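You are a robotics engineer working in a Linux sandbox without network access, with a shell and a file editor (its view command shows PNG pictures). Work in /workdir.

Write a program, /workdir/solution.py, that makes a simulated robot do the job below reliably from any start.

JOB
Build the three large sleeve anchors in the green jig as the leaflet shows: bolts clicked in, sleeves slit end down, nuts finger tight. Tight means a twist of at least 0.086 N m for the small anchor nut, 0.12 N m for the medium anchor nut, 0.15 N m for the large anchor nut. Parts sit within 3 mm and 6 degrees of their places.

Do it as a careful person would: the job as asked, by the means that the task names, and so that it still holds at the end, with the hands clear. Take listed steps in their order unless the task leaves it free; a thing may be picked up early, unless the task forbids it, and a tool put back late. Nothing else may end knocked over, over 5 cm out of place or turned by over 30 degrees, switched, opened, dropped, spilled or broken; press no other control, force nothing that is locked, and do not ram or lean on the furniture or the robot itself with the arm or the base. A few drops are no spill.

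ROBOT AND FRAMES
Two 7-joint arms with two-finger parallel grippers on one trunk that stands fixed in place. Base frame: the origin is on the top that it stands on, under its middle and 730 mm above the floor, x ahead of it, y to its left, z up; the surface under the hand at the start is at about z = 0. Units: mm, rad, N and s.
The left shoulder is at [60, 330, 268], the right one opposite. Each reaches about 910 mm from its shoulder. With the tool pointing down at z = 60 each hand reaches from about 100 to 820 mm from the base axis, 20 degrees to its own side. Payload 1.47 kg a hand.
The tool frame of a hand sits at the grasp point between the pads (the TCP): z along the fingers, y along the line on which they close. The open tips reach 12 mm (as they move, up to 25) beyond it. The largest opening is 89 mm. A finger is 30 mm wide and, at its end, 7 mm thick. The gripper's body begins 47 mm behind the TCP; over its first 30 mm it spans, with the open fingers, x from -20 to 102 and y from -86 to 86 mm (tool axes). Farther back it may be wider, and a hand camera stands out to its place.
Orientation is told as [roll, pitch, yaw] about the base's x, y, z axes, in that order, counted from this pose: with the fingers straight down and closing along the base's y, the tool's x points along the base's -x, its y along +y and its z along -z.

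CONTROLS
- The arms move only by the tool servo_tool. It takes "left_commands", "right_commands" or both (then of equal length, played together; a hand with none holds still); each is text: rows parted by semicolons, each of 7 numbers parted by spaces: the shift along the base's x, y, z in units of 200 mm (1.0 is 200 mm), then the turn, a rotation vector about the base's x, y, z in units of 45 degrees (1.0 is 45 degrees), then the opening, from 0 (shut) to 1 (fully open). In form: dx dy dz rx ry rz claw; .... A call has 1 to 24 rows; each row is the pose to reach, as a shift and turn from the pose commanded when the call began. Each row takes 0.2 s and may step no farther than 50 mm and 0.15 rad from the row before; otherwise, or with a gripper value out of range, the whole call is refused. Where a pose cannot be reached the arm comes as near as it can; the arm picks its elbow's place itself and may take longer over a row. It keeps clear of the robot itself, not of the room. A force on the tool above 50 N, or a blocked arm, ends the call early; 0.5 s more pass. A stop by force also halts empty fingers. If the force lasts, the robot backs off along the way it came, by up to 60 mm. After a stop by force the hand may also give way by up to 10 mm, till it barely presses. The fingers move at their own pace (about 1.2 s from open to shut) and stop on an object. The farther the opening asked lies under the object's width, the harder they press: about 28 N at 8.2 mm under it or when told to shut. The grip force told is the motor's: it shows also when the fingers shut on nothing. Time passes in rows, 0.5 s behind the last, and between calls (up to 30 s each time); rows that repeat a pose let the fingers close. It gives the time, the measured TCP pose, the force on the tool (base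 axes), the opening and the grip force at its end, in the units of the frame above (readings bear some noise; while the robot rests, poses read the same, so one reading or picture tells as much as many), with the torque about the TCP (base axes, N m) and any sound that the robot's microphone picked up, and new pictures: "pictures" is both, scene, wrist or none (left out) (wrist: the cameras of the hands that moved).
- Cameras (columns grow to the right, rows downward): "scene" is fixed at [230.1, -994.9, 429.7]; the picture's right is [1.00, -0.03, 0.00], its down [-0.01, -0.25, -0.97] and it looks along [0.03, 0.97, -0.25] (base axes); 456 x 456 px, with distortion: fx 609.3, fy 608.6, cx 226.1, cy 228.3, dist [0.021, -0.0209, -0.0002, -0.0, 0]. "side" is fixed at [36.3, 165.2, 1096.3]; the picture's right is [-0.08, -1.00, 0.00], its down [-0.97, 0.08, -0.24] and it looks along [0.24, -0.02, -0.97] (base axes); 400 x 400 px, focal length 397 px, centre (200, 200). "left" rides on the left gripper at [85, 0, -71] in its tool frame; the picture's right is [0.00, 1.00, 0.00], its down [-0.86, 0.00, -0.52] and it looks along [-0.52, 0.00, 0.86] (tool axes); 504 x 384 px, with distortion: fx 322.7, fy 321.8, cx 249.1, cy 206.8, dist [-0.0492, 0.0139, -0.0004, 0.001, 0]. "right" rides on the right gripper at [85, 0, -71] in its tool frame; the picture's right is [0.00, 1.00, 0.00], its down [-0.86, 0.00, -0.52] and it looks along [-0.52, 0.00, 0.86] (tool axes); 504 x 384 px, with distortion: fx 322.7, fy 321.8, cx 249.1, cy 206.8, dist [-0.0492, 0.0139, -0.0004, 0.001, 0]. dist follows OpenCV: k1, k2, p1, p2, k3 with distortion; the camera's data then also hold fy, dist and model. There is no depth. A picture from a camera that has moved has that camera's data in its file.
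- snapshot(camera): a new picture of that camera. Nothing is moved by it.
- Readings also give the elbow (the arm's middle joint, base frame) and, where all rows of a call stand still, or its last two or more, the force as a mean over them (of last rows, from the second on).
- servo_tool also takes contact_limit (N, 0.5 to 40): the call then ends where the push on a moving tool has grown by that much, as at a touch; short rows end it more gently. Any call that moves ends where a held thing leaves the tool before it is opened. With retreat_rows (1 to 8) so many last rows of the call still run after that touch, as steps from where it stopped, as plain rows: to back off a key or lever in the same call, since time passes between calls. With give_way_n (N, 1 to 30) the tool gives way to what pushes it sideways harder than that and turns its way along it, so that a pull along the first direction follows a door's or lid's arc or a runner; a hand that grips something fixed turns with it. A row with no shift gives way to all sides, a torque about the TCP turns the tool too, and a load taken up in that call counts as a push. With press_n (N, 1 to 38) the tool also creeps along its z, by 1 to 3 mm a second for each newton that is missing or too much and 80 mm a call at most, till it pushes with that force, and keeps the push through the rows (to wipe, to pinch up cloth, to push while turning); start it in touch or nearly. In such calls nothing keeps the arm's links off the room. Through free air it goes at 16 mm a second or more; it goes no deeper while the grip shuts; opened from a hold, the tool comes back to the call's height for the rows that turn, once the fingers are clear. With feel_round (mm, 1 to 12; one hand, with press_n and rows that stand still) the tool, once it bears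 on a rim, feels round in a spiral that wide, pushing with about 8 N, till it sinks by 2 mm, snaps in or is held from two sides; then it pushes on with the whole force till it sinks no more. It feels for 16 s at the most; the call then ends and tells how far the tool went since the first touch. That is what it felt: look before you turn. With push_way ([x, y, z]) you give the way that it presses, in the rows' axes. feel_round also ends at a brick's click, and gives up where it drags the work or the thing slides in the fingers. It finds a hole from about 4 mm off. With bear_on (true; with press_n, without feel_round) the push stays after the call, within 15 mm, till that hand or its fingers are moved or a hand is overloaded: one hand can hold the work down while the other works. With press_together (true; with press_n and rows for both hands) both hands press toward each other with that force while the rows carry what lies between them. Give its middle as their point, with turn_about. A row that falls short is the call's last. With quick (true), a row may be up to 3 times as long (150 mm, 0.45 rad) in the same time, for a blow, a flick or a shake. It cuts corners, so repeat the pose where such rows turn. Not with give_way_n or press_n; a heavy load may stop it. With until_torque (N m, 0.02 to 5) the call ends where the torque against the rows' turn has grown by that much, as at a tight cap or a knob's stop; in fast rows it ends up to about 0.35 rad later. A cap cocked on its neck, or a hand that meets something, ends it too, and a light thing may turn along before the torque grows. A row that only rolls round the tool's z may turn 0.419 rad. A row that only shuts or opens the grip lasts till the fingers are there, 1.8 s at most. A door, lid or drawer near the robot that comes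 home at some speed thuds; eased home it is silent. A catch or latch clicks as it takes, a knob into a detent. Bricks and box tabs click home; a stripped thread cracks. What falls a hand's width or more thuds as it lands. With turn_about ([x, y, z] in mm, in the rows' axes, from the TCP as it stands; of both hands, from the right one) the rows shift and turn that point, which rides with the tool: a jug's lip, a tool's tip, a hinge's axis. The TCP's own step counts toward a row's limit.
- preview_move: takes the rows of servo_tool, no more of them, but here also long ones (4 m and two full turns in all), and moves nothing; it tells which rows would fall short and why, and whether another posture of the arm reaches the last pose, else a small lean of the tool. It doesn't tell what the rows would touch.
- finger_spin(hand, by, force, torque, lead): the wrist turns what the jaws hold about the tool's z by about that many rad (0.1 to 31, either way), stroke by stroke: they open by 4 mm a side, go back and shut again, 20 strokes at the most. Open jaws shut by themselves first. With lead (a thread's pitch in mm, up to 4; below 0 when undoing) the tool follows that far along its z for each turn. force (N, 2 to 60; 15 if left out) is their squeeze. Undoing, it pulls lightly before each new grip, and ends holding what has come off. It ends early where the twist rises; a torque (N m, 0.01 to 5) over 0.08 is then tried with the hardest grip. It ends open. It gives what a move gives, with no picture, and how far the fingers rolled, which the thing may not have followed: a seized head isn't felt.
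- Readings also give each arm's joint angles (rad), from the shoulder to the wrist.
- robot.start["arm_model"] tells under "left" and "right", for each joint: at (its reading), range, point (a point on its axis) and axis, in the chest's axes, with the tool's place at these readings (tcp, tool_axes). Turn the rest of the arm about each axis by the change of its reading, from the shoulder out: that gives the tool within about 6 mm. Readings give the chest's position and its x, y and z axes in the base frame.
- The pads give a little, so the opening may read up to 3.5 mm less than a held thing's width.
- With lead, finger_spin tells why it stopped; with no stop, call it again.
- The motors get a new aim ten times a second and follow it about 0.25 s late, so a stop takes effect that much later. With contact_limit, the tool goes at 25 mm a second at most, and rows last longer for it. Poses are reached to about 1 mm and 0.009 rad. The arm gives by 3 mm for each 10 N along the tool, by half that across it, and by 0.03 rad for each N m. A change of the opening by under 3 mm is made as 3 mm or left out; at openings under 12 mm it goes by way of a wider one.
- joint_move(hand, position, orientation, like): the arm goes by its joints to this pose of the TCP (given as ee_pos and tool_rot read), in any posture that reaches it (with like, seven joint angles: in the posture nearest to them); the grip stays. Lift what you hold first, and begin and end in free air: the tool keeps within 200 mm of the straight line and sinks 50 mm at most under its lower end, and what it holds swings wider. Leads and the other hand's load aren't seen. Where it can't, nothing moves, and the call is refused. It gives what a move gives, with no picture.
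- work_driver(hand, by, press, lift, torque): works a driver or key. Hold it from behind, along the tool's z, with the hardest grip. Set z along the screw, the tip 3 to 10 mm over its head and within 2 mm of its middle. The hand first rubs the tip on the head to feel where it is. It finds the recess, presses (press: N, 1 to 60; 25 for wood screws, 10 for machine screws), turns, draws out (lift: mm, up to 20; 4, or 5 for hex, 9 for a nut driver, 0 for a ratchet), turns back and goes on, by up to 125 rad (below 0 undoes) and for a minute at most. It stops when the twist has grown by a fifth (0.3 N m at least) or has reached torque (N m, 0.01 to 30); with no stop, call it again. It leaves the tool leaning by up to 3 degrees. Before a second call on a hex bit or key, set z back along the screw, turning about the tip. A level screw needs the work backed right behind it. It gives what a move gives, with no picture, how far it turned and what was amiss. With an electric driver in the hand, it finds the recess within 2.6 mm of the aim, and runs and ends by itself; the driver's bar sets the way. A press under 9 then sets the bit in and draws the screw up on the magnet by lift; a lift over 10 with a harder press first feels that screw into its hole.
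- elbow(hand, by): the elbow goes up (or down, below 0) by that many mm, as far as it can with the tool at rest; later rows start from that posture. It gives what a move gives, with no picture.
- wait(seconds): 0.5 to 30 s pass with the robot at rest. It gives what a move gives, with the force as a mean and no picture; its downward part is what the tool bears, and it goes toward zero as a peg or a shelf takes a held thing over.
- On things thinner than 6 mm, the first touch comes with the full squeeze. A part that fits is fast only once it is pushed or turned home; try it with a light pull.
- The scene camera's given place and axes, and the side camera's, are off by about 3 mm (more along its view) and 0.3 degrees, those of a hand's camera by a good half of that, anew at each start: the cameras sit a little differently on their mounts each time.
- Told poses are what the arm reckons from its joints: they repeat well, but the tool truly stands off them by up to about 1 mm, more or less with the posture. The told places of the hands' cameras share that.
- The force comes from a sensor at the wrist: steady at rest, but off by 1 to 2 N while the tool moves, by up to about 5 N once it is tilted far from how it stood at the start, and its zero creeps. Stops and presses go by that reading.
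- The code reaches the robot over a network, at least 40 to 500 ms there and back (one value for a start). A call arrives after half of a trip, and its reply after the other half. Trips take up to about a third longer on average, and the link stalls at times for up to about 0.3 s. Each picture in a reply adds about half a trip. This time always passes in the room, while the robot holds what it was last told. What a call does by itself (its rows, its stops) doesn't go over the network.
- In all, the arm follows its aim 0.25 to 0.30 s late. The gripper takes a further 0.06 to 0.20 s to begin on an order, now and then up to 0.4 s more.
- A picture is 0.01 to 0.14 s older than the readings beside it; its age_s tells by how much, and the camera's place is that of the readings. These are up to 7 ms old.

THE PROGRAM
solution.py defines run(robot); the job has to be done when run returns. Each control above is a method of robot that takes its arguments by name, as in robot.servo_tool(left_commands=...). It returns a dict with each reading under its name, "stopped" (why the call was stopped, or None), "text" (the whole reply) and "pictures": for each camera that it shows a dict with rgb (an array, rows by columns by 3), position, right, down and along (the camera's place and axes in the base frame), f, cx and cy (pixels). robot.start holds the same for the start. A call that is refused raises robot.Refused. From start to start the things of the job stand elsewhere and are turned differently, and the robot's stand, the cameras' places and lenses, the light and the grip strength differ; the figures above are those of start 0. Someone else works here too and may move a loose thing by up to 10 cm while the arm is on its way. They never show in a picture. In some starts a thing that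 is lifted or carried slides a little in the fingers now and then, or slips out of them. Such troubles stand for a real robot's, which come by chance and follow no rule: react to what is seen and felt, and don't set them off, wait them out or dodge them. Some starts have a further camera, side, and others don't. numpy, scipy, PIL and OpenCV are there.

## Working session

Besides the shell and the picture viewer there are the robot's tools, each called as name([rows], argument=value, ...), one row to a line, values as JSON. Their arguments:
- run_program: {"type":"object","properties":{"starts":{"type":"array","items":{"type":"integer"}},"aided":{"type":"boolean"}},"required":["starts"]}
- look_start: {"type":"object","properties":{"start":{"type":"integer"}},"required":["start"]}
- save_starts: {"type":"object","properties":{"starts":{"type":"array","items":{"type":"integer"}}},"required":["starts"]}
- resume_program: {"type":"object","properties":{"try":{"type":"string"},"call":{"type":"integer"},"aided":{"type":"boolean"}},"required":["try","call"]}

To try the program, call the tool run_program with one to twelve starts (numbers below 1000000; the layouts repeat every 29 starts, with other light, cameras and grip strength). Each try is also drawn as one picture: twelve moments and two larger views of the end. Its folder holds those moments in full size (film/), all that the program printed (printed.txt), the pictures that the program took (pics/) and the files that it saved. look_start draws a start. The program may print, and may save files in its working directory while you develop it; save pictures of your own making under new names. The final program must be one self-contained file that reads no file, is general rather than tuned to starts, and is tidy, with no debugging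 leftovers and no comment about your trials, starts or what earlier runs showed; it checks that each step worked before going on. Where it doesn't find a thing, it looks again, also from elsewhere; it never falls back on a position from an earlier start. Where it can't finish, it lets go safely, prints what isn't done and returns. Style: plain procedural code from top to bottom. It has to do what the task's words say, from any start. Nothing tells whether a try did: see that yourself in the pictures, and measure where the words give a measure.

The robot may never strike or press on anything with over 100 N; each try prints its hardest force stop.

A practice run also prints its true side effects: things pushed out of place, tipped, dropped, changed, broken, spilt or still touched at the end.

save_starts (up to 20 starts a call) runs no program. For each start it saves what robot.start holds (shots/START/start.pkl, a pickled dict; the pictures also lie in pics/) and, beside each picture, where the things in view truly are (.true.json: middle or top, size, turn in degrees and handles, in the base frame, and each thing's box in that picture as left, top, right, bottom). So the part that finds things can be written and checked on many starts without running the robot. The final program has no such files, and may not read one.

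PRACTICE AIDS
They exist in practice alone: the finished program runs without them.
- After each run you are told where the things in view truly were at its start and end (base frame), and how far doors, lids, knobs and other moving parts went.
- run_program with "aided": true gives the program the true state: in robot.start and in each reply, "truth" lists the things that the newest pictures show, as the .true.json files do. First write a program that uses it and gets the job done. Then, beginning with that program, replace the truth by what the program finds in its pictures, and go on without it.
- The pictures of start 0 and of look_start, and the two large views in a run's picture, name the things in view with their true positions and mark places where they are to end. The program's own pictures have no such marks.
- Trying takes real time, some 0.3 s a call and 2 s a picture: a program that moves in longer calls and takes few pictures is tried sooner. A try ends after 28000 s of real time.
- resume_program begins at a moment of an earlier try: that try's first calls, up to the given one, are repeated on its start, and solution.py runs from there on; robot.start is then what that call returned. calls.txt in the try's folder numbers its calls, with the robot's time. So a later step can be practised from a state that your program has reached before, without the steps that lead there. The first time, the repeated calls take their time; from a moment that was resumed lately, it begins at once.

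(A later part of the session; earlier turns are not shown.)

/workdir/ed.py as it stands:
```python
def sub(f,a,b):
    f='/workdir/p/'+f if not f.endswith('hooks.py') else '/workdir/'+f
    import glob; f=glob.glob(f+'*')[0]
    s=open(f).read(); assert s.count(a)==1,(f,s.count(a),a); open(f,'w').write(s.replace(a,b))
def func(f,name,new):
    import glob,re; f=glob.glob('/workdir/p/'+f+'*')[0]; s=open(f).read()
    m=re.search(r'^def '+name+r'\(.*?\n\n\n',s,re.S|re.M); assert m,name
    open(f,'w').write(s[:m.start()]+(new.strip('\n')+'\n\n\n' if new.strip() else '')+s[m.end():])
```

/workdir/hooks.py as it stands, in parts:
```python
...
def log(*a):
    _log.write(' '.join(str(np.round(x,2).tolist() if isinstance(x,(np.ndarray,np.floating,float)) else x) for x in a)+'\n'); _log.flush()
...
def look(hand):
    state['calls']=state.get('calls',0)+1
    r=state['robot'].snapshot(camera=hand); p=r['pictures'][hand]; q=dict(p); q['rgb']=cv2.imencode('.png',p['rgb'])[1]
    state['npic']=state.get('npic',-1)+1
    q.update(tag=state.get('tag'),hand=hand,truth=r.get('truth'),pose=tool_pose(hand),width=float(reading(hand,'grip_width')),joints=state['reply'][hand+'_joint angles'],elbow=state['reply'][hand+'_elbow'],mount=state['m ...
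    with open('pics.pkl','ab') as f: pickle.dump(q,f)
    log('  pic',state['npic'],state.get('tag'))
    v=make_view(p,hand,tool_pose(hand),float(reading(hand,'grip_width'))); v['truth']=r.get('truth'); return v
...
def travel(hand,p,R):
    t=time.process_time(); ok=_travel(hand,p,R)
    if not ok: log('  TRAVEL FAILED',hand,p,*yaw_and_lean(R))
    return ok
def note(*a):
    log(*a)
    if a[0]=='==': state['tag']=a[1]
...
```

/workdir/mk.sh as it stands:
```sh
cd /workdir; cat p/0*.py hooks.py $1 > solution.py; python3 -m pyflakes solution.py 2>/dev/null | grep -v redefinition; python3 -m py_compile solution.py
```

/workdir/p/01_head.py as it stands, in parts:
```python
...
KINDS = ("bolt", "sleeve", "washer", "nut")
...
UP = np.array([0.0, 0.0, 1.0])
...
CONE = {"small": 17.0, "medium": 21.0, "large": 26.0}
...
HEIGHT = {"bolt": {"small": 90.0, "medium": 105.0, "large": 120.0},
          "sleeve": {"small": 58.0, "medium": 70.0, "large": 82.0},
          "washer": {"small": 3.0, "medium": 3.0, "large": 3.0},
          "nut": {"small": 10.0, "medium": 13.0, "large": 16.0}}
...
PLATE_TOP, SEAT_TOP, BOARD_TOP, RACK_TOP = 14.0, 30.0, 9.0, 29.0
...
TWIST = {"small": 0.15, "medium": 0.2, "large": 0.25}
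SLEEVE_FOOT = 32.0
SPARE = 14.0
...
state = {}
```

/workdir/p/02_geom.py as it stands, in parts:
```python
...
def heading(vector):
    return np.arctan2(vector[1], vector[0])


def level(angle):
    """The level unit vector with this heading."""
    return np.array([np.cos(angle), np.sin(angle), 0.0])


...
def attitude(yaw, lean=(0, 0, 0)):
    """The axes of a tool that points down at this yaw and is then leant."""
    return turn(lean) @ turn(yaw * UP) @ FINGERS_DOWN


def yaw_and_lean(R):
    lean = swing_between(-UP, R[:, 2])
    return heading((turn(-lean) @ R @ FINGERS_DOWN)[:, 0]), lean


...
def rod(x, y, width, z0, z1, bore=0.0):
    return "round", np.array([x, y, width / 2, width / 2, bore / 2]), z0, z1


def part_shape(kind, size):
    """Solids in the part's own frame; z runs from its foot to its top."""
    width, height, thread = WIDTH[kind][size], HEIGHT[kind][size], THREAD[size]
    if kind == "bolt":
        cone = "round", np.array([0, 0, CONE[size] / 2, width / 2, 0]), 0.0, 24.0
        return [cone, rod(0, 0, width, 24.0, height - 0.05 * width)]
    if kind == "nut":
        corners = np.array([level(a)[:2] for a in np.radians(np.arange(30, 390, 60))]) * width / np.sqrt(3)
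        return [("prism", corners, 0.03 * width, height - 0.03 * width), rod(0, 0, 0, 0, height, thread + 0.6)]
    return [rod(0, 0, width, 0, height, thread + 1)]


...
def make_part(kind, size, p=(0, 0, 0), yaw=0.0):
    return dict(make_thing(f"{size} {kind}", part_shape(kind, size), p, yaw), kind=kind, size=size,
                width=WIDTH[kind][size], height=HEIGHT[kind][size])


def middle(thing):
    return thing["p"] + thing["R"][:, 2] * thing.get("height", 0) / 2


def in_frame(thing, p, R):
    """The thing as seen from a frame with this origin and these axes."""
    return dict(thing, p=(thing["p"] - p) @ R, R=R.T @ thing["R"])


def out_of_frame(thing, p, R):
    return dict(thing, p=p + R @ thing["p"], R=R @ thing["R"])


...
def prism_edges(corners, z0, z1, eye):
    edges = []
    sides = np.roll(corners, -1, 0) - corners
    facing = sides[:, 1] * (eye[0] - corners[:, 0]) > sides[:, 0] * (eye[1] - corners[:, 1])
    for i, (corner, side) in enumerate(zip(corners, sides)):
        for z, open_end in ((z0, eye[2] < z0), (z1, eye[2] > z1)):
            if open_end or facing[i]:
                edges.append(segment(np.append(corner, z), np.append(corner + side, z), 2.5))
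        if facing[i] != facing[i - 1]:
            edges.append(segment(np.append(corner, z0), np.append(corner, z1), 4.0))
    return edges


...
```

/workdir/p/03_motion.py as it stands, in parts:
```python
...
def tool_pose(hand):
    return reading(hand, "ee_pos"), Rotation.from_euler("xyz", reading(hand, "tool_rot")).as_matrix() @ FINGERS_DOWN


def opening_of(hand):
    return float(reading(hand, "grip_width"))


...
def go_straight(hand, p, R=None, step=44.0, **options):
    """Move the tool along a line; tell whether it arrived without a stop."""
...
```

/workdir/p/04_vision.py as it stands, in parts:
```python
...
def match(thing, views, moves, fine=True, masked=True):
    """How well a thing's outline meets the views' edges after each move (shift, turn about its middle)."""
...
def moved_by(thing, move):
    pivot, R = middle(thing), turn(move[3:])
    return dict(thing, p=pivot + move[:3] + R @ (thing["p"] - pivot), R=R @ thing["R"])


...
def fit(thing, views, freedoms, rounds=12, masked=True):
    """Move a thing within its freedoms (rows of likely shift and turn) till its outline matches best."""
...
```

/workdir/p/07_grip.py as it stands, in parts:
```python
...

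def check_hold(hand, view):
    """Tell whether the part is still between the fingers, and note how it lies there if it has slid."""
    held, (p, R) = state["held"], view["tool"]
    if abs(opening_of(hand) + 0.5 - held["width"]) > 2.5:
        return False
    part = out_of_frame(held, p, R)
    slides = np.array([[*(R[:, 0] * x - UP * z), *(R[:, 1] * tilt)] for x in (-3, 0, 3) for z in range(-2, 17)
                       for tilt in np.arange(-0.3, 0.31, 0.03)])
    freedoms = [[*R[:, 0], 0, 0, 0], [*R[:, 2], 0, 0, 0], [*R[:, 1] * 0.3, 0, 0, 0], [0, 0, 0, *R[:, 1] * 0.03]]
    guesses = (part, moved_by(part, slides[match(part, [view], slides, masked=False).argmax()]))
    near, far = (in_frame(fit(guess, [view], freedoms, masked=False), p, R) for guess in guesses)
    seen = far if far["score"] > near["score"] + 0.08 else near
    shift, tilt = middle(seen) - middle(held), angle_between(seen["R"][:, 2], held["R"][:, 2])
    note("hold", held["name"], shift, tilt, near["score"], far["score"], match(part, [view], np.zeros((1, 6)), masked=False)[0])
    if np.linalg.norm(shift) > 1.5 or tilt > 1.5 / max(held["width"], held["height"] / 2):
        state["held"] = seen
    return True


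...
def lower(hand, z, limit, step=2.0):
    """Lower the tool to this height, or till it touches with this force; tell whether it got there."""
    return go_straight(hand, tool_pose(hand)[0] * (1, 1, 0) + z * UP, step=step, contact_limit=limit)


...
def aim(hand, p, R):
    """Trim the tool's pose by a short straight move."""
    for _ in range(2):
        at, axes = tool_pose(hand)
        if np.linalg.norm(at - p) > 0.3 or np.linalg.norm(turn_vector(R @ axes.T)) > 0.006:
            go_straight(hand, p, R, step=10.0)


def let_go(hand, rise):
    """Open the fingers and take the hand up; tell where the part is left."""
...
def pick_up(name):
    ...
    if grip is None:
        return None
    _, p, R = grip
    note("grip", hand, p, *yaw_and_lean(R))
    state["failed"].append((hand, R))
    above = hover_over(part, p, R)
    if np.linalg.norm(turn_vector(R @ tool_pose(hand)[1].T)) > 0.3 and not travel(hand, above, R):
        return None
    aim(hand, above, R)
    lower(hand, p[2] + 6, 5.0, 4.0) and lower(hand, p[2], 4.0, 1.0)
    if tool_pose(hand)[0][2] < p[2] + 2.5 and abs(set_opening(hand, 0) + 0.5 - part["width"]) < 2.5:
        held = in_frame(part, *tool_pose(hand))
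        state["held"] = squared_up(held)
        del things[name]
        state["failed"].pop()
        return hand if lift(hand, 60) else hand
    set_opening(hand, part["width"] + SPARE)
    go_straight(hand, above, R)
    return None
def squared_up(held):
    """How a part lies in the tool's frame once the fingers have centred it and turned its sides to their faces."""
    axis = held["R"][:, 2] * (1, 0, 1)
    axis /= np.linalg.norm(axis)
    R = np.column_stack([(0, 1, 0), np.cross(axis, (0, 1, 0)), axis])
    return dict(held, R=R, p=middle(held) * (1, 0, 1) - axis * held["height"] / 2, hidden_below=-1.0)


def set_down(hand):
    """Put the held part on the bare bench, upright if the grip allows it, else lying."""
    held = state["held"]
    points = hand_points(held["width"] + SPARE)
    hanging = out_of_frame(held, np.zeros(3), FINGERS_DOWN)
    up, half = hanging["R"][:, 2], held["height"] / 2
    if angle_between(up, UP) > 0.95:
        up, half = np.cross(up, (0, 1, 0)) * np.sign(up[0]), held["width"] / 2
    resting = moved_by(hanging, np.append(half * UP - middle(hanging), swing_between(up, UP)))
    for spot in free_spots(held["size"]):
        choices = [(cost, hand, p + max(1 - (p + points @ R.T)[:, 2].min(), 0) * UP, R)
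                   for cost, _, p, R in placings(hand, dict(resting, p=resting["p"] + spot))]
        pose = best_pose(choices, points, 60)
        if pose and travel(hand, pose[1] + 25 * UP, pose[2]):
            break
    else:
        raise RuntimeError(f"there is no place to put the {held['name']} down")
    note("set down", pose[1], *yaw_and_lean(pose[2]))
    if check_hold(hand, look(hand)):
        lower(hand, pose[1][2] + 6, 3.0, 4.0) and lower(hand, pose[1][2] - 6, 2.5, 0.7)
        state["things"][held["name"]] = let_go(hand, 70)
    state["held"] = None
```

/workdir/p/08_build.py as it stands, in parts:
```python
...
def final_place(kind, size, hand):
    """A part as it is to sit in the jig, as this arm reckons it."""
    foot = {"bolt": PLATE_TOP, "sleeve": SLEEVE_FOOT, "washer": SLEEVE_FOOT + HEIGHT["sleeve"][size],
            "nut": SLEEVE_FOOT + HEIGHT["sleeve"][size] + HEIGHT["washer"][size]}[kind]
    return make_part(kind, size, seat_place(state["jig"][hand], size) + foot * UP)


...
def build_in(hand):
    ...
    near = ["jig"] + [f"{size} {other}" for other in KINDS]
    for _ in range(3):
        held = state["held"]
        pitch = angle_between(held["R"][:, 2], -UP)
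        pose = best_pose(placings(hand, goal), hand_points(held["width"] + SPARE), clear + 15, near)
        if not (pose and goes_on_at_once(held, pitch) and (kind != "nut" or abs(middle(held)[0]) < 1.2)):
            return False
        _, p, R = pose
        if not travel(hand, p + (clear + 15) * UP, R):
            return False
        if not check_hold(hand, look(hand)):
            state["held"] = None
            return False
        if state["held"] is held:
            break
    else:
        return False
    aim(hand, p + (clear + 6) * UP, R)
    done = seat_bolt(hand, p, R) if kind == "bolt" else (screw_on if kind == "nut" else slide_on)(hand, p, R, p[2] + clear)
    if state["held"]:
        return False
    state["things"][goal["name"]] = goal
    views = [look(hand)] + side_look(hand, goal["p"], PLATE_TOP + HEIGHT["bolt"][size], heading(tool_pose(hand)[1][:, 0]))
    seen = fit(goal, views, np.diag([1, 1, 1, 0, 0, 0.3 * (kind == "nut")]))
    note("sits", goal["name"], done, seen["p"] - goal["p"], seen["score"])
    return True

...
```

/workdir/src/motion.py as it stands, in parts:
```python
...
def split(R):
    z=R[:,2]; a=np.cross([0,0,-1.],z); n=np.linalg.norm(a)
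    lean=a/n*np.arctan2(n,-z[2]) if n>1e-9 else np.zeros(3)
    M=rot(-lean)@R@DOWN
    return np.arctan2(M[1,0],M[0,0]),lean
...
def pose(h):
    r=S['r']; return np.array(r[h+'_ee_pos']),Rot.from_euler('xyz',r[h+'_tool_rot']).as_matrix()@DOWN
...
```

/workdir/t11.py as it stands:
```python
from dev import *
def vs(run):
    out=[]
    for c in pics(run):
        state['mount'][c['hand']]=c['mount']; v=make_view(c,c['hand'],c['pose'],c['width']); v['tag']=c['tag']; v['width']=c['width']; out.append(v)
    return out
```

View /workdir/v/a.png

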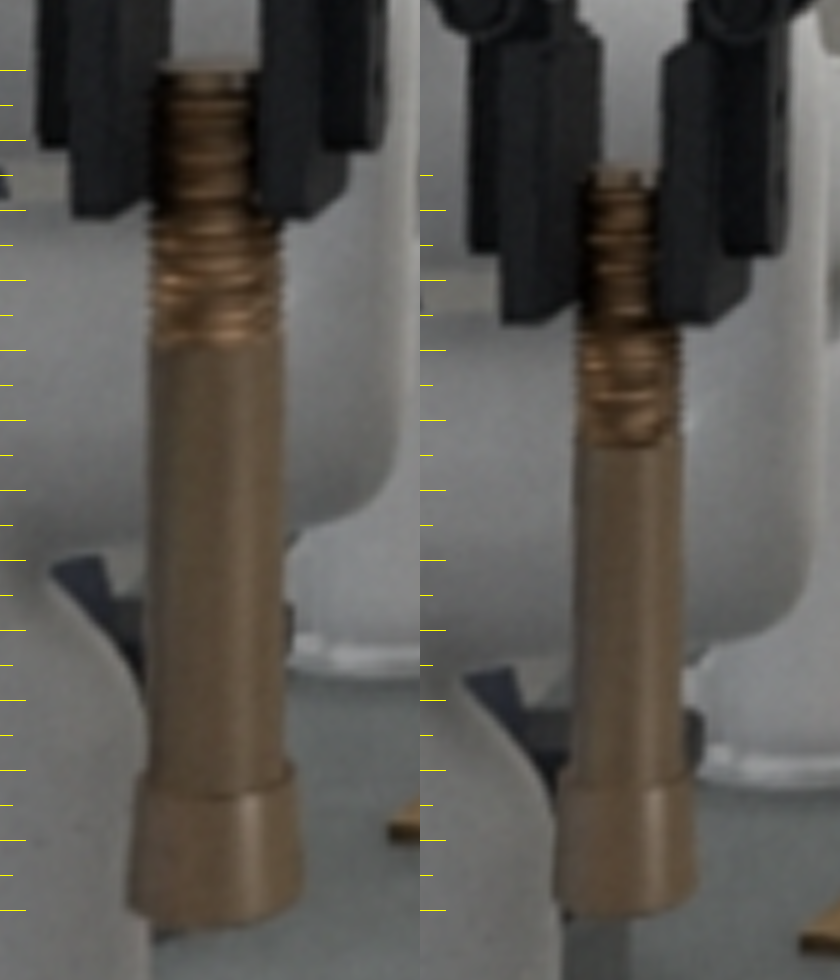

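```bash
cd /workdir && python3 - <<'E'
from ed import *
sub('02','''        cone = "round", np.array([0, 0, CONE[size] / 2, width / 2, 0]), 0.0, 24.0
        return [cone, rod(0, 0, width, 24.0, height - 0.05 * width)]''','''        cone = "round", np.array([0, 0, CONE[size] / 2, width / 2 + 1.5, 0]), 0.0, CONE_HEIGHT
        return [cone, ("round", np.array([0, 0, 0.49 * width, TOPR * width, 0]), CONE_HEIGHT, height - TOPZ * width)]''')
sub('01','SLEEVE_FOOT = 32.0','CONE_HEIGHT = 18.0\nTOPR,TOPZ=0.46,0.0')
sub('08','''    foot = {"bolt": PLATE_TOP, "sleeve": SLEEVE_FOOT, "washer": SLEEVE_FOOT + HEIGHT["sleeve"][size],
            "nut": SLEEVE_FOOT + HEIGHT["sleeve"][size] + HEIGHT["washer"][size]}[kind]
''','''    foot = PLATE_TOP + sum([CONE_HEIGHT, HEIGHT["sleeve"][size], HEIGHT["washer"][size]][:KINDS.index(kind)])
''')
sub('02','''    edges = []
    for form, numbers, z0, z1 in thing["shape"]:
        edges += (prism_edges if form == "prism" else round_edges)(numbers, z0, z1, (eye - p) @ R)
    edges = np.vstack(edges)
''','''    eye, edges = (eye - p) @ R, []
    for form, numbers, z0, z1 in thing["shape"]:
        edges += (prism_edges if form == "prism" else round_edges)(numbers, z0, z1, eye)
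    edges = np.vstack(edges)
    if thing.get("kind") == "bolt":
        edges = edges[(abs(edges[:, 2] - CONE_HEIGHT) > 0.1) | (edges[:, :2] @ eye[:2] > 0) & (np.hypot(*edges[:, :2].T) > thing["width"] / 2)]
''')
E
cat > t12.py <<'E'
from t11 import *
import re
def data(run):
    V=vs(run); L=open(run+'/log.txt').read().split('\n'); out=[]; part=None
    for i,l in enumerate(L):
        m=re.match(r'refit (\w+) (\w+) .*array\(\[(.*?)\]\)',l)
        if m:
            part=make_part(m[2],m[1],eval('['+m[3]+']')); n=int(L[i-1].split()[1]); out.append(['stand',part,V[n-1:n+1]]); first=True
        if l.startswith('hold') and first:
            first=False; n=int(L[i-1].split()[1]); g=[x for x in L[:i] if x.startswith('grip')][-1]
            out[-1]+= [V[n], np.array(eval(re.search(r'\[.*?\]',g)[0]))[2]]
    return [o for o in out if len(o)==5]
D=data('runs/014_start0')[:4]+data('runs/014_start3')[::2]+data('runs/014_start8')[:3]+data('runs/014_start13')[:3]
for TOPR,TOPZ in ((0.46,0),(0.48,0.03),(0.44,0),(0.49,0.05)):
    res=[]
    for _,part,views,hv,gz in D:
        z0=9 if part['p'][2]>5 else 0
        b=make_part('bolt',part['size'],[*part['p'][:2],z0]); f=fit(b,views,np.diag([1,1,1,0,0,0]))
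        p,R=hv['tool']; held=squared_up(in_frame(b,np.array([*b['p'][:2],gz]),attitude(0))); c=out_of_frame(held,p,R); piv=p+R[:,2]*9
        w=R[:,1]*0.03
        g=fit(c,[hv],[[0,0,1,0,0,0],[*R[:,1]*0.3,0,0,0],[*np.cross(w,middle(c)-piv),*w]],masked=False); gi=in_frame(g,p,R)
        res.append([f['p'][2]-z0,f['score'],gi['p'][0]-held['p'][0],gi['p'][2]-held['p'][2],g['score']])
    res=np.array(res); print(TOPR,TOPZ,res.mean(0).round(2),res.std(0).round(2))
print(res.round(2).T)
E
python3 t12.py
```

```text
0.46 0 [-0.85  0.95  3.5  -0.19  0.85] [0.53 0.12 3.51 0.73 0.02]
0.48 0.03 [-0.85  0.95  3.5  -0.19  0.85] [0.53 0.12 3.51 0.73 0.02]
0.44 0 [-0.85  0.95  3.5  -0.19  0.85] [0.53 0.12 3.51 0.73 0.02]
0.49 0.05 [-0.85  0.95  3.5  -0.19  0.85] [0.53 0.12 3.51 0.73 0.02]
[[-0.55 -0.2  -0.12  0.02 -1.2  -1.48 -1.25 -1.43 -1.43 -1.34 -1.25 -1.52
  -1.12 -0.29 -0.5  -1.04 -0.44 -0.18]
 [ 0.75  0.99  0.99  0.98  0.77  0.98  0.97  0.72  1.08  1.09  1.08  1.07
   0.81  1.02  1.01  0.73  1.    1.  ]
 [ 6.56  5.42  5.52  7.5   6.05  0.57  6.02  0.29 -2.95 -3.05 -3.    1.2
   4.86  5.71  5.88  5.16  5.4   5.91]
 [-0.6  -0.17  0.33 -1.95  1.1   0.21 -1.06  0.05  0.01 -0.47 -0.39  1.32
  -1.01  0.21 -0.33 -0.02 -0.28 -0.44]
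 [ 0.86  0.84  0.87  0.85  0.9   0.82  0.85  0.82  0.85  0.85  0.85  0.85
   0.82  0.87  0.86  0.86  0.84  0.81]]
```

```bash
cd /workdir && sed -i 's/^    res=\[\]$/    res=[]; import dev; dev.TOPR=TOPR; dev.TOPZ=TOPZ; ims=[]/; s/^        res.append(\[f/        ims+=[draw(hv,[c],c["p"],half=36,sc=4),draw(hv,[g],c["p"],half=36,sc=4),draw(hv,[],c["p"],half=36,sc=4)]\n        res.append([f/' t12.py; echo "sheet([np.clip(i*1.6,0,255).astype(np.uint8) for k in (0,1,4,8) for i in ims[3*k:3*k+3]],6,sc=0.9)" >> t12.py; python3 t12.py | head -4
```

```text
0.46 0 [-0.85  0.95  3.5  -0.19  0.85] [0.53 0.12 3.51 0.73 0.02]
0.48 0.03 [-0.35  0.94  2.78 -0.47  0.78] [0.54 0.11 3.61 0.78 0.04]
0.44 0 [-0.51  0.91  3.42 -0.35  0.85] [0.83 0.14 3.19 0.95 0.03]
0.49 0.05 [-0.    0.92  0.8  -0.21  0.77] [0.58 0.11 2.98 0.73 0.03]
```

View /workdir/v/a.png

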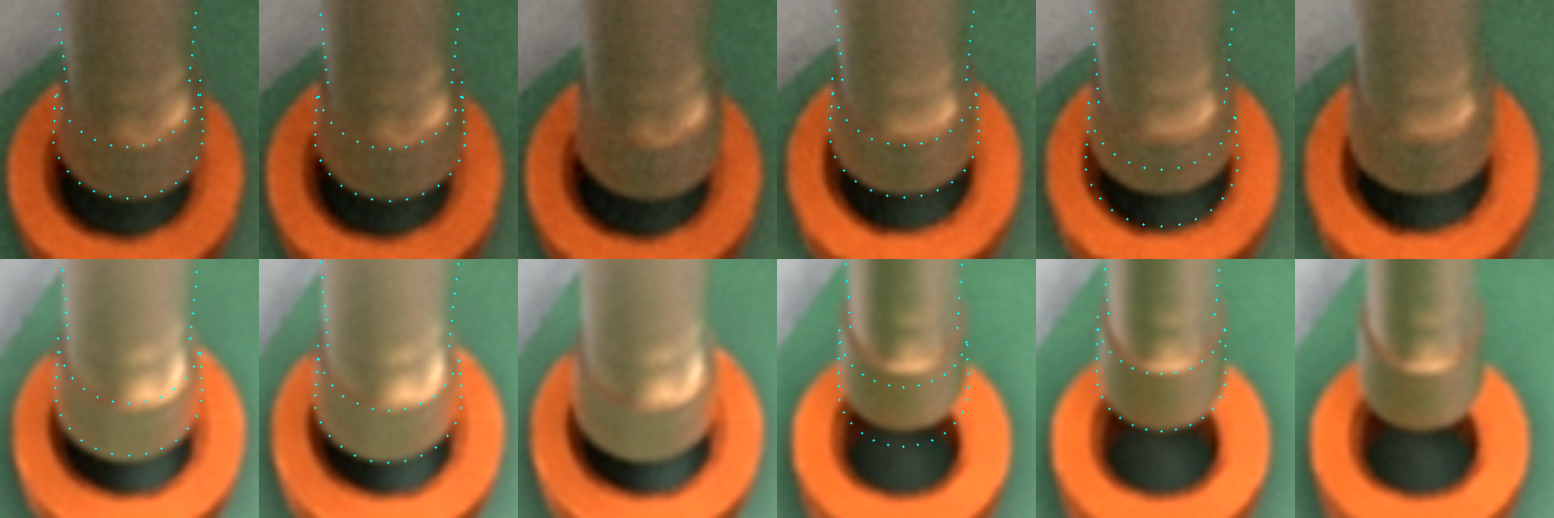

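```bash
cd /workdir && python3 - <<'E'
from ed import *
sub('02','TOPR * width, 0]), CONE_HEIGHT, height - TOPZ * width)','0.45 * width, 0]), CONE_HEIGHT, height)')
sub('01','\nTOPR,TOPZ=0.46,0.0','')
func('07','check_hold','''
def check_hold(hand):
    """Tell whether the part is still between the fingers, and note how it lies there if it has slid."""
    held, (p, R) = state["held"], tool_pose(hand)
    if abs(opening_of(hand) + 0.5 - held["width"]) > 2.5:
        state["held"] = None
        return False
    views, part = [look(hand)], out_of_frame(held, p, R)
    span = max(held["width"], held["height"])
    lever = middle(part) - (p + R[:, 2] * min(middle(held)[2], 15))
    ways = np.array([[0, 0, -1, 0, 0, 0], np.append(np.cross(R[:, 1], lever), R[:, 1]) / span, [*R[:, 1], 0, 0, 0]])
    steps = np.mgrid[-2:20:0.5, -0.4 * span:0.4 * span:0.5, 0:1].reshape(3, -1).T
    scores = match(part, views, steps @ ways, masked=False)
    unmoved = scores[abs(steps).max(1) < 1.1].max()
    note("hold", held["name"], steps[scores.argmax()], unmoved, scores.max())
    if scores.max() > unmoved + 0.12:
        state["held"] = in_frame(moved_by(part, steps[scores.argmax()] @ ways), p, R)
    return True
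''')
func('07','aim','''
def sink(hand, p, R, heights, limit=4.0):
    """Lower the tool to each of these heights over a pose, trimming its aim each time; tell whether nothing was touched."""
    return all(go_straight(hand, p + z * UP, R, step=np.clip((tool_pose(hand)[0][2] - p[2] - z) / 5, 1, 4), contact_limit=limit)
               for z in heights)
''')
sub('07','''    aim(hand, above, R)
    lower(hand, p[2] + 6, 5.0, 4.0) and lower(hand, p[2], 4.0, 1.0)
''','''    go_straight(hand, above - 10 * UP, R, step=10.0)
    sink(hand, p, R, (15, 7, 0))
''')
sub('07','''    if check_hold(hand, look(hand)):
        lower(hand, pose[1][2] + 6, 3.0, 4.0) and lower(hand, pose[1][2] - 6, 2.5, 0.7)
        state["things"][held["name"]] = let_go(hand, 70)
    state["held"] = None
''','''    if check_hold(hand):
        lower(hand, pose[1][2] + 6, 3.0, 4.0) and lower(hand, pose[1][2] - 6, 2.5, 0.7)
        state["things"][held["name"]] = let_go(hand, 70)
''')
sub('08','''        if not travel(hand, p + (clear + 15) * UP, R):
            return False
        if not check_hold(hand, look(hand)):
            state["held"] = None
            return False
''','''        if not (travel(hand, p + (clear + 25) * UP - 35 * level(heading(R[:, 0])), R) and check_hold(hand)):
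            return False
''')
sub('08','''    aim(hand, p + (clear + 6) * UP, R)
''','''    note("aim", p, *yaw_and_lean(R))
    go_straight(hand, p + (clear + 18) * UP, R, step=12.0)
    sink(hand, p, R, clear + np.array([12, 7, 3]))
''')
E
sed -i 's/^def note(\*a):/def note(*a):/' hooks.py; sh mk.sh
cat > lg.sh <<'E'
# summary of a run's log
grep -E "^(hold|refit|sits|==|nut|set down|END|Trace|  TRAVEL|  REFUSED|stock)|limit at|left the tool|heard" $1/log.txt | sed -E 's/np.float64|array//g; s/^stock.*/stock/; s/  +/ /g; s/ \(the readings are from after the stop\)//; s/stopped in row [0-9]+ \((left|right) hand\)//' | cut -c1-${2:-170}
E
```

```text
(no output)
```

run_program(starts=[0,13,3])

```text
start 0: the program ran to its end; ended at 1361 s after 448 calls; force stops 3, the hardest at 70 N; side effects: none; picture: runs/016_start0/film.png
truly, at the start (base frame, mm): small slit sleeve middle [268.0, 355.0, 29.0], turned -162.0 degrees; small anchor washer middle [316.0, -128.0, 19.0], turned -91.0 degrees; medium slit sleeve middle [407.0, 328.0, 35.0], turned 20.0 degrees; medium anchor washer middle [319.0, 4.0, 19.0], turned -91.0 degrees; large slit sleeve middle [442.0, 209.0, 41.0], turned 33.0 degrees; large anchor washer middle [318.0, -62.0, 19.0], turned -91.0 degrees; small cone bolt middle [232.0, 468.0, 54.0], turned -69.0 degrees; small anchor nut middle [375.0, 284.0, 5.0], turned -15.0 degrees; medium cone bolt middle [193.0, 570.0, 62.0], turned -69.0 degrees; medium anchor nut middle [271.0, -156.0, 15.0], turned 85.0 degrees; large cone bolt middle [213.0, 519.0, 69.0], turned -69.0 degrees; large anchor nut middle [206.0, -83.0, 15.0], turned 90.0 degrees; nut and washer board middle [283.0, -62.0, 11.0], turned -91.0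 degrees; sleeve anchor leaflet middle [586.0, 272.0, 133.0], turned -88.0 degrees; bolt and sleeve board middle [180.0, 507.0, 15.0], turned -69.0 degrees
truly, at the end (base frame, mm): small slit sleeve middle [290.0, 305.0, 61.0], turned 124.0 degrees; small anchor washer middle [291.0, 305.0, 92.0], turned -79.0 degrees; medium slit sleeve middle [290.0, 220.0, 67.0], turned -11.0 degrees; medium anchor washer middle [290.0, 220.0, 104.0], turned -76.0 degrees; large slit sleeve middle [290.0, 135.0, 73.0], turned 33.0 degrees; large anchor washer middle [290.0, 134.0, 116.0], turned -76.0 degrees; small cone bolt middle [290.0, 305.0, 59.0], turned -116.0 degrees; small anchor nut middle [290.0, 305.0, 98.0], turned 7.0 degrees; medium cone bolt middle [290.0, 220.0, 67.0], turned -158.0 degrees; medium anchor nut middle [290.0, 220.0, 111.0], turned 107.0 degrees; large cone bolt middle [290.0, 135.0, 74.0], turned -162.0 degrees; large anchor nut middle [290.0, 135.0, 125.0], turned 132.0 degrees

start 13: the program ran to its end; ended at 615 s after 330 calls; force stops 1, the hardest at 56 N; side effects: none; picture: runs/016_start13/film.png
truly, at the start (base frame, mm): small slit sleeve middle [427.0, 174.0, 29.0], turned 65.0 degrees; small anchor washer middle [407.0, -459.0, 19.0], turned -78.0 degrees; medium slit sleeve middle [287.0, 338.0, 35.0], turned -12.0 degrees; medium anchor washer middle [380.0, -329.0, 19.0], turned -78.0 degrees; large slit sleeve middle [329.0, 195.0, 12.0], turned 77.0 degrees; large anchor washer middle [394.0, -394.0, 19.0], turned -78.0 degrees; small cone bolt middle [211.0, 80.0, 54.0], turned -105.0 degrees; small anchor nut middle [412.0, -119.0, 5.0], turned 74.0 degrees; medium cone bolt middle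 [240.0, 186.0, 62.0], turned -105.0 degrees; medium anchor nut middle [428.0, -328.0, 11.0], turned -118.0 degrees; large cone bolt middle [225.0, 133.0, 69.0], turned -105.0 degrees; large anchor nut middle [169.0, -382.0, 8.0], turned -169.0 degrees; sleeve anchor leaflet middle [574.0, -78.0, 133.0], turned -89.0 degrees; nut and washer board middle [359.0, -401.0, 11.0], turned -78.0 degrees; bolt and sleeve board middle [192.0, 142.0, 15.0], turned -105.0 degrees
truly, at the end (base frame, mm): small slit sleeve middle [427.0, 174.0, 29.0], turned 65.0 degrees; small anchor washer middle [407.0, -459.0, 19.0], turned -78.0 degrees; medium slit sleeve middle [287.0, 338.0, 35.0], turned -12.0 degrees; medium anchor washer middle [380.0, -329.0, 19.0], turned -78.0 degrees; large slit sleeve middle [175.0, -109.0, 13.0], turned 150.0 degrees; large anchor washer middle [394.0, -394.0, 19.0], turned -78.0 degrees; small cone bolt middle [290.0, 5.0, 59.0], turned -122.0 degrees; small anchor nut middle [412.0, -119.0, 5.0], turned 74.0 degrees; medium cone bolt middle [290.0, -80.0, 67.0], turned -135.0 degrees; medium anchor nut middle [428.0, -328.0, 11.0], turned -118.0 degrees; large cone bolt middle [290.0, -165.0, 74.0], turned -152.0 degrees; large anchor nut middle [169.0, -382.0, 8.0], turned -169.0 degrees; bolt and sleeve board middle [192.0, 142.0, 15.0], turned -106.0 degrees; nut and washer board middle [359.0, -401.0, 11.0], turned -78.0 degrees; sleeve anchor leaflet middle [574.0, -78.0, 133.0], turned -89.0 degrees
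Stopped: the large sleeve could not be put in its place. Not done: large sleeve, medium sleeve, small sleeve, large washer, medium washer, small washer, large nut, medium nut, small nut

start 3: the program ran to its end; ended at 1339 s after 446 calls; force stops 1, the hardest at 50 N; side effects: none; picture: runs/016_start3/film.png
truly, at the start (base frame, mm): small slit sleeve middle [341.0, 368.0, 29.0], turned 144.0 degrees; small anchor washer middle [355.0, -398.0, 19.0], turned -60.0 degrees; medium slit sleeve middle [190.0, 234.0, 35.0], turned -21.0 degrees; medium anchor washer middle [288.0, -284.0, 19.0], turned -60.0 degrees; large slit sleeve middle [390.0, 433.0, 41.0], turned -74.0 degrees; large anchor washer middle [321.0, -341.0, 19.0], turned -60.0 degrees; small cone bolt middle [350.0, 185.0, 54.0], turned -93.0 degrees; small anchor nut middle [215.0, -31.0, 5.0], turned 14.0 degrees; medium cone bolt middle [356.0, 294.0, 62.0], turned -93.0 degrees; medium anchor nut middle [208.0, -82.0, 6.0], turned 22.0 degrees; large cone bolt middle [353.0, 240.0, 69.0], turned -93.0 degrees; large anchor nut middle [393.0, -127.0, 8.0], turned -167.0 degrees; sleeve anchor leaflet middle [578.0, -81.0, 133.0], turned -87.0 degrees; bolt and sleeve board middle [318.0, 242.0, 15.0], turned -93.0 degrees; nut and washer board middle [291.0, -359.0, 11.0], turned -60.0 degrees
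truly, at the end (base frame, mm): small slit sleeve middle [290.0, 55.0, 61.0], turned 84.0 degrees; small anchor washer middle [290.0, 55.0, 92.0], turned 16.0 degrees; medium slit sleeve middle [290.0, -30.0, 67.0], turned -34.0 degrees; medium anchor washer middle [290.0, -30.0, 104.0], turned -14.0 degrees; large slit sleeve middle [290.0, -115.0, 73.0], turned -149.0 degrees; large anchor washer middle [290.0, -114.0, 116.0], turned -15.0 degrees; small cone bolt middle [290.0, 55.0, 59.0], turned -107.0 degrees; small anchor nut middle [290.0, 55.0, 98.0], turned 65.0 degrees; medium cone bolt middle [290.0, -30.0, 67.0], turned -155.0 degrees; medium anchor nut middle [290.0, -30.0, 111.0], turned 136.0 degrees; large cone bolt middle [290.0, -115.0, 74.0], turned -138.0 degrees; large anchor nut middle [290.0, -115.0, 125.0], turned 101.0 degrees
```

```bash
cd /workdir; sh lg.sh runs/016_start0 190; echo; sh lg.sh runs/016_start13 190 | sed -n '14,34p'
```

```text
== large bolt
stock
== large bolt
refit large bolt [213.87, 518.84, 8.8] (([212.9, 518.5, 8.7]), (0.85), False)
hold large bolt [0.0, 1.5, 0.0] 0.8 0.8
 #91 servo_ l {'contact_limit': 30.0} t 204.0 [296.8, 130.0, 159.1] [0.0, 0.013, 2.358] F [-0.5, 0.9, 2.8] T [-0.04, 0.17, 0.01] w 0.0 22.3 heard: snap : the force on the tool passed its lim
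sits large bolt True [0.14, 0.35, -0.93] 0.72
== medium bolt
refit medium bolt [194.1, 570.57, 8.69] (([193.6, 570.7, 8.2]), (0.89), False)
hold medium bolt [-0.5, -1.5, 0.0] 0.87 0.88
set down [409.56, 119.8, 97.93] 2.62 [0.0, 0.0, -0.0]
hold medium bolt [8.0, -8.5, 0.0] 0.68 0.7
== medium bolt
refit medium bolt [410.43, 119.8, -0.63] (([409.9, 120.1, -0.6]), (1.0), False)
hold medium bolt [-0.5, -1.0, 0.0] 0.86 0.86
 #157 servo_ l {'contact_limit': 30.0} t 335.2 [296.0, 215.5, 143.8] [-0.002, -0.005, 2.62] F [0.6, 0.5, 0.6] T [-0.06, 0.12, 0.02] w 0.0 22.7 heard: snap : the force on the tool passed its 
sits medium bolt True [-0.22, 0.13, -0.57] 0.7
== small bolt
refit small bolt [233.13, 467.29, 8.71] (([233. , 467.7, 8.3]), (0.69), False)
hold small bolt [0.0, -2.5, 0.0] 0.58 0.64
 #199 servo_ l {'contact_limit': 30.0} t 416.7 [299.0, 304.0, 128.7] [-0.003, 0.01, 3.142] F [-0.1, 0.1, 1.2] T [-0.03, 0.09, 0.01] w 0.0 21.9 heard: snap : the force on the tool passed its 
sits small bolt True [-0.41, 0.5, -0.32] 0.6
== large sleeve
refit large sleeve [442.78, 208.34, 0.29] (([442.2, 208.4, 0. ]), (1.06), np.float32(0.3996066))
hold large sleeve [0.0, -0.3, 0.0] 0.93 0.93
sits large sleeve True [0.58, -0.03, 1.16] 0.73
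== medium sleeve
refit medium sleeve [408.16, 328.52, 0.19] (([ 4.076e+02, 3.283e+02, -1.000e-01]), (1.04), np.float32(0.38057172))
hold medium sleeve [-0.5, -1.0, 0.0] 0.84 0.84
sits medium sleeve True [-0.32, 0.78, 0.43] 0.62
== small sleeve
refit small sleeve [268.56, 355.23, 0.16] (([ 2.685e+02, 3.549e+02, -1.000e-01]), (0.96), np.float32(0.15542674))
hold small sleeve [0.5, 0.8, 0.0] 0.86 0.86
sits small sleeve True [-0.42, 0.8, 0.26] 0.6
== large washer
refit large washer [318.14, -62.65, 17.48] (([318.2, -62.7, 17.2]), (1.09), False)
hold large washer [0.0, -0.3, 0.0] 0.87 0.87
sits large washer True [0.61, -0.36, 0.42] 0.73
== medium washer
refit medium washer [319.42, 3.3, 17.43] (([319.4, 3.3, 17. ]), (1.12), False)
hold medium washer [0.5, -1.5, 0.0] 0.84 0.85
sits medium washer True [0.81, 0.06, 0.73] 0.72
== small washer
refit small washer [316.88, -128.58, 17.34] (([ 316.9, -128.7, 17.2]), (1.04), False)
hold small washer [-0.5, 1.4, 0.0] 0.85 0.85
sits small washer True [0.22, 0.47, -0.36] 0.81
== large nut
refit large nut [210.07, -83.41, 7.91] (([209.7, -83.9, 7.9]), (1.13), False)
hold large nut [0.0, -1.5, 0.0] 0.87 0.88
nut depth [-0.87, 0.79, 1.16]
sits large nut True [-0.05, 0.52, 0.58] 0.76
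== medium nut
refit medium nut [271.21, -155.63, 8.93] (([ 271.3, -155.7, 8.7]), (1.09), False)
hold medium nut [-0.5, -1.1, 0.0] 0.77 0.79
nut depth [-0.41, 0.75, -2.11]
sits medium nut True [-0.13, 0.35, 0.4] 0.75
== small nut
refit small nut [376.05, 284.22, 0.11] (([ 3.758e+02, 2.844e+02, -2.000e-01]), (1.09), False)
hold small nut [0.0, -1.6, 0.0] 0.71 0.76
nut depth [-0.84, 0.55, -0.91]
sits small nut True [-0.21, -0.07, 0.05] 0.67
END ['large bolt', 'large nut', 'large sleeve', 'large washer', 'medium bolt', 'medium nut', 'medium sleeve', 'medium washer', 'small bolt', 'small nut', 'small sleeve', 'small washer']

refit small bolt [211.28, 79.48, 8.8] (([211. , 79.8, 8.1]), (0.71), False)
hold small bolt [-0.5, -1.0, 0.0] 0.82 0.82
 #166 servo_ r {'contact_limit': 30.0} t 317.4 [294.2, 12.4, 128.3] [-0.007, 0.004, -2.094] F [-0.5, -0.6, 1.6] T [-0.09, 0.02, 0.0] w 0.0 22.9 heard: snap : the force on the tool passed its
sits small bolt True [-0.08, -0.24, -0.82] 0.63
== large sleeve
refit large sleeve [369.85, 185.81, 11.71] (([289.4, 204.2, 11.5]), (1.02), np.float32(0.54986))
== large sleeve
refit large sleeve [289.35, 204.17, 11.48] (([289.2, 204.2, 11.8]), (1.1), np.float32(0.24361515))
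== large sleeve
refit large sleeve [289.24, 204.18, 11.82] (([289.5, 204.4, 11.8]), (1.07), np.float32(0.24828672))
== large sleeve
refit large sleeve [289.51, 204.39, 11.85] (([289.4, 204.2, 11.9]), (1.01), np.float32(0.49217248))
set down [170.17, -105.43, 30.97] -2.09 [0.0, -0.0, 0.0]
hold large sleeve [0.0, 0.2, 0.0] 0.89 0.89
== large sleeve
refit large sleeve [149.45, -140.91, 12.42] (([ 151.5, -141.8, 12.2]), (1.05), np.float32(0.55293417))
set down [169.95, -105.82, 28.59] -2.09 [0.0, -0.0, 0.0]
hold large sleeve [-1.0, 0.7, 0.0] 0.88 0.88
== large sleeve
refit large sleeve [149.72, -140.98, 12.27] (([ 146.3, -139.4, 12.3]), (1.03), np.float32(0.5216863))
set down [169.91, -105.88, 27.87] -2.09 [-0.0, 0.0, 0.0]
```

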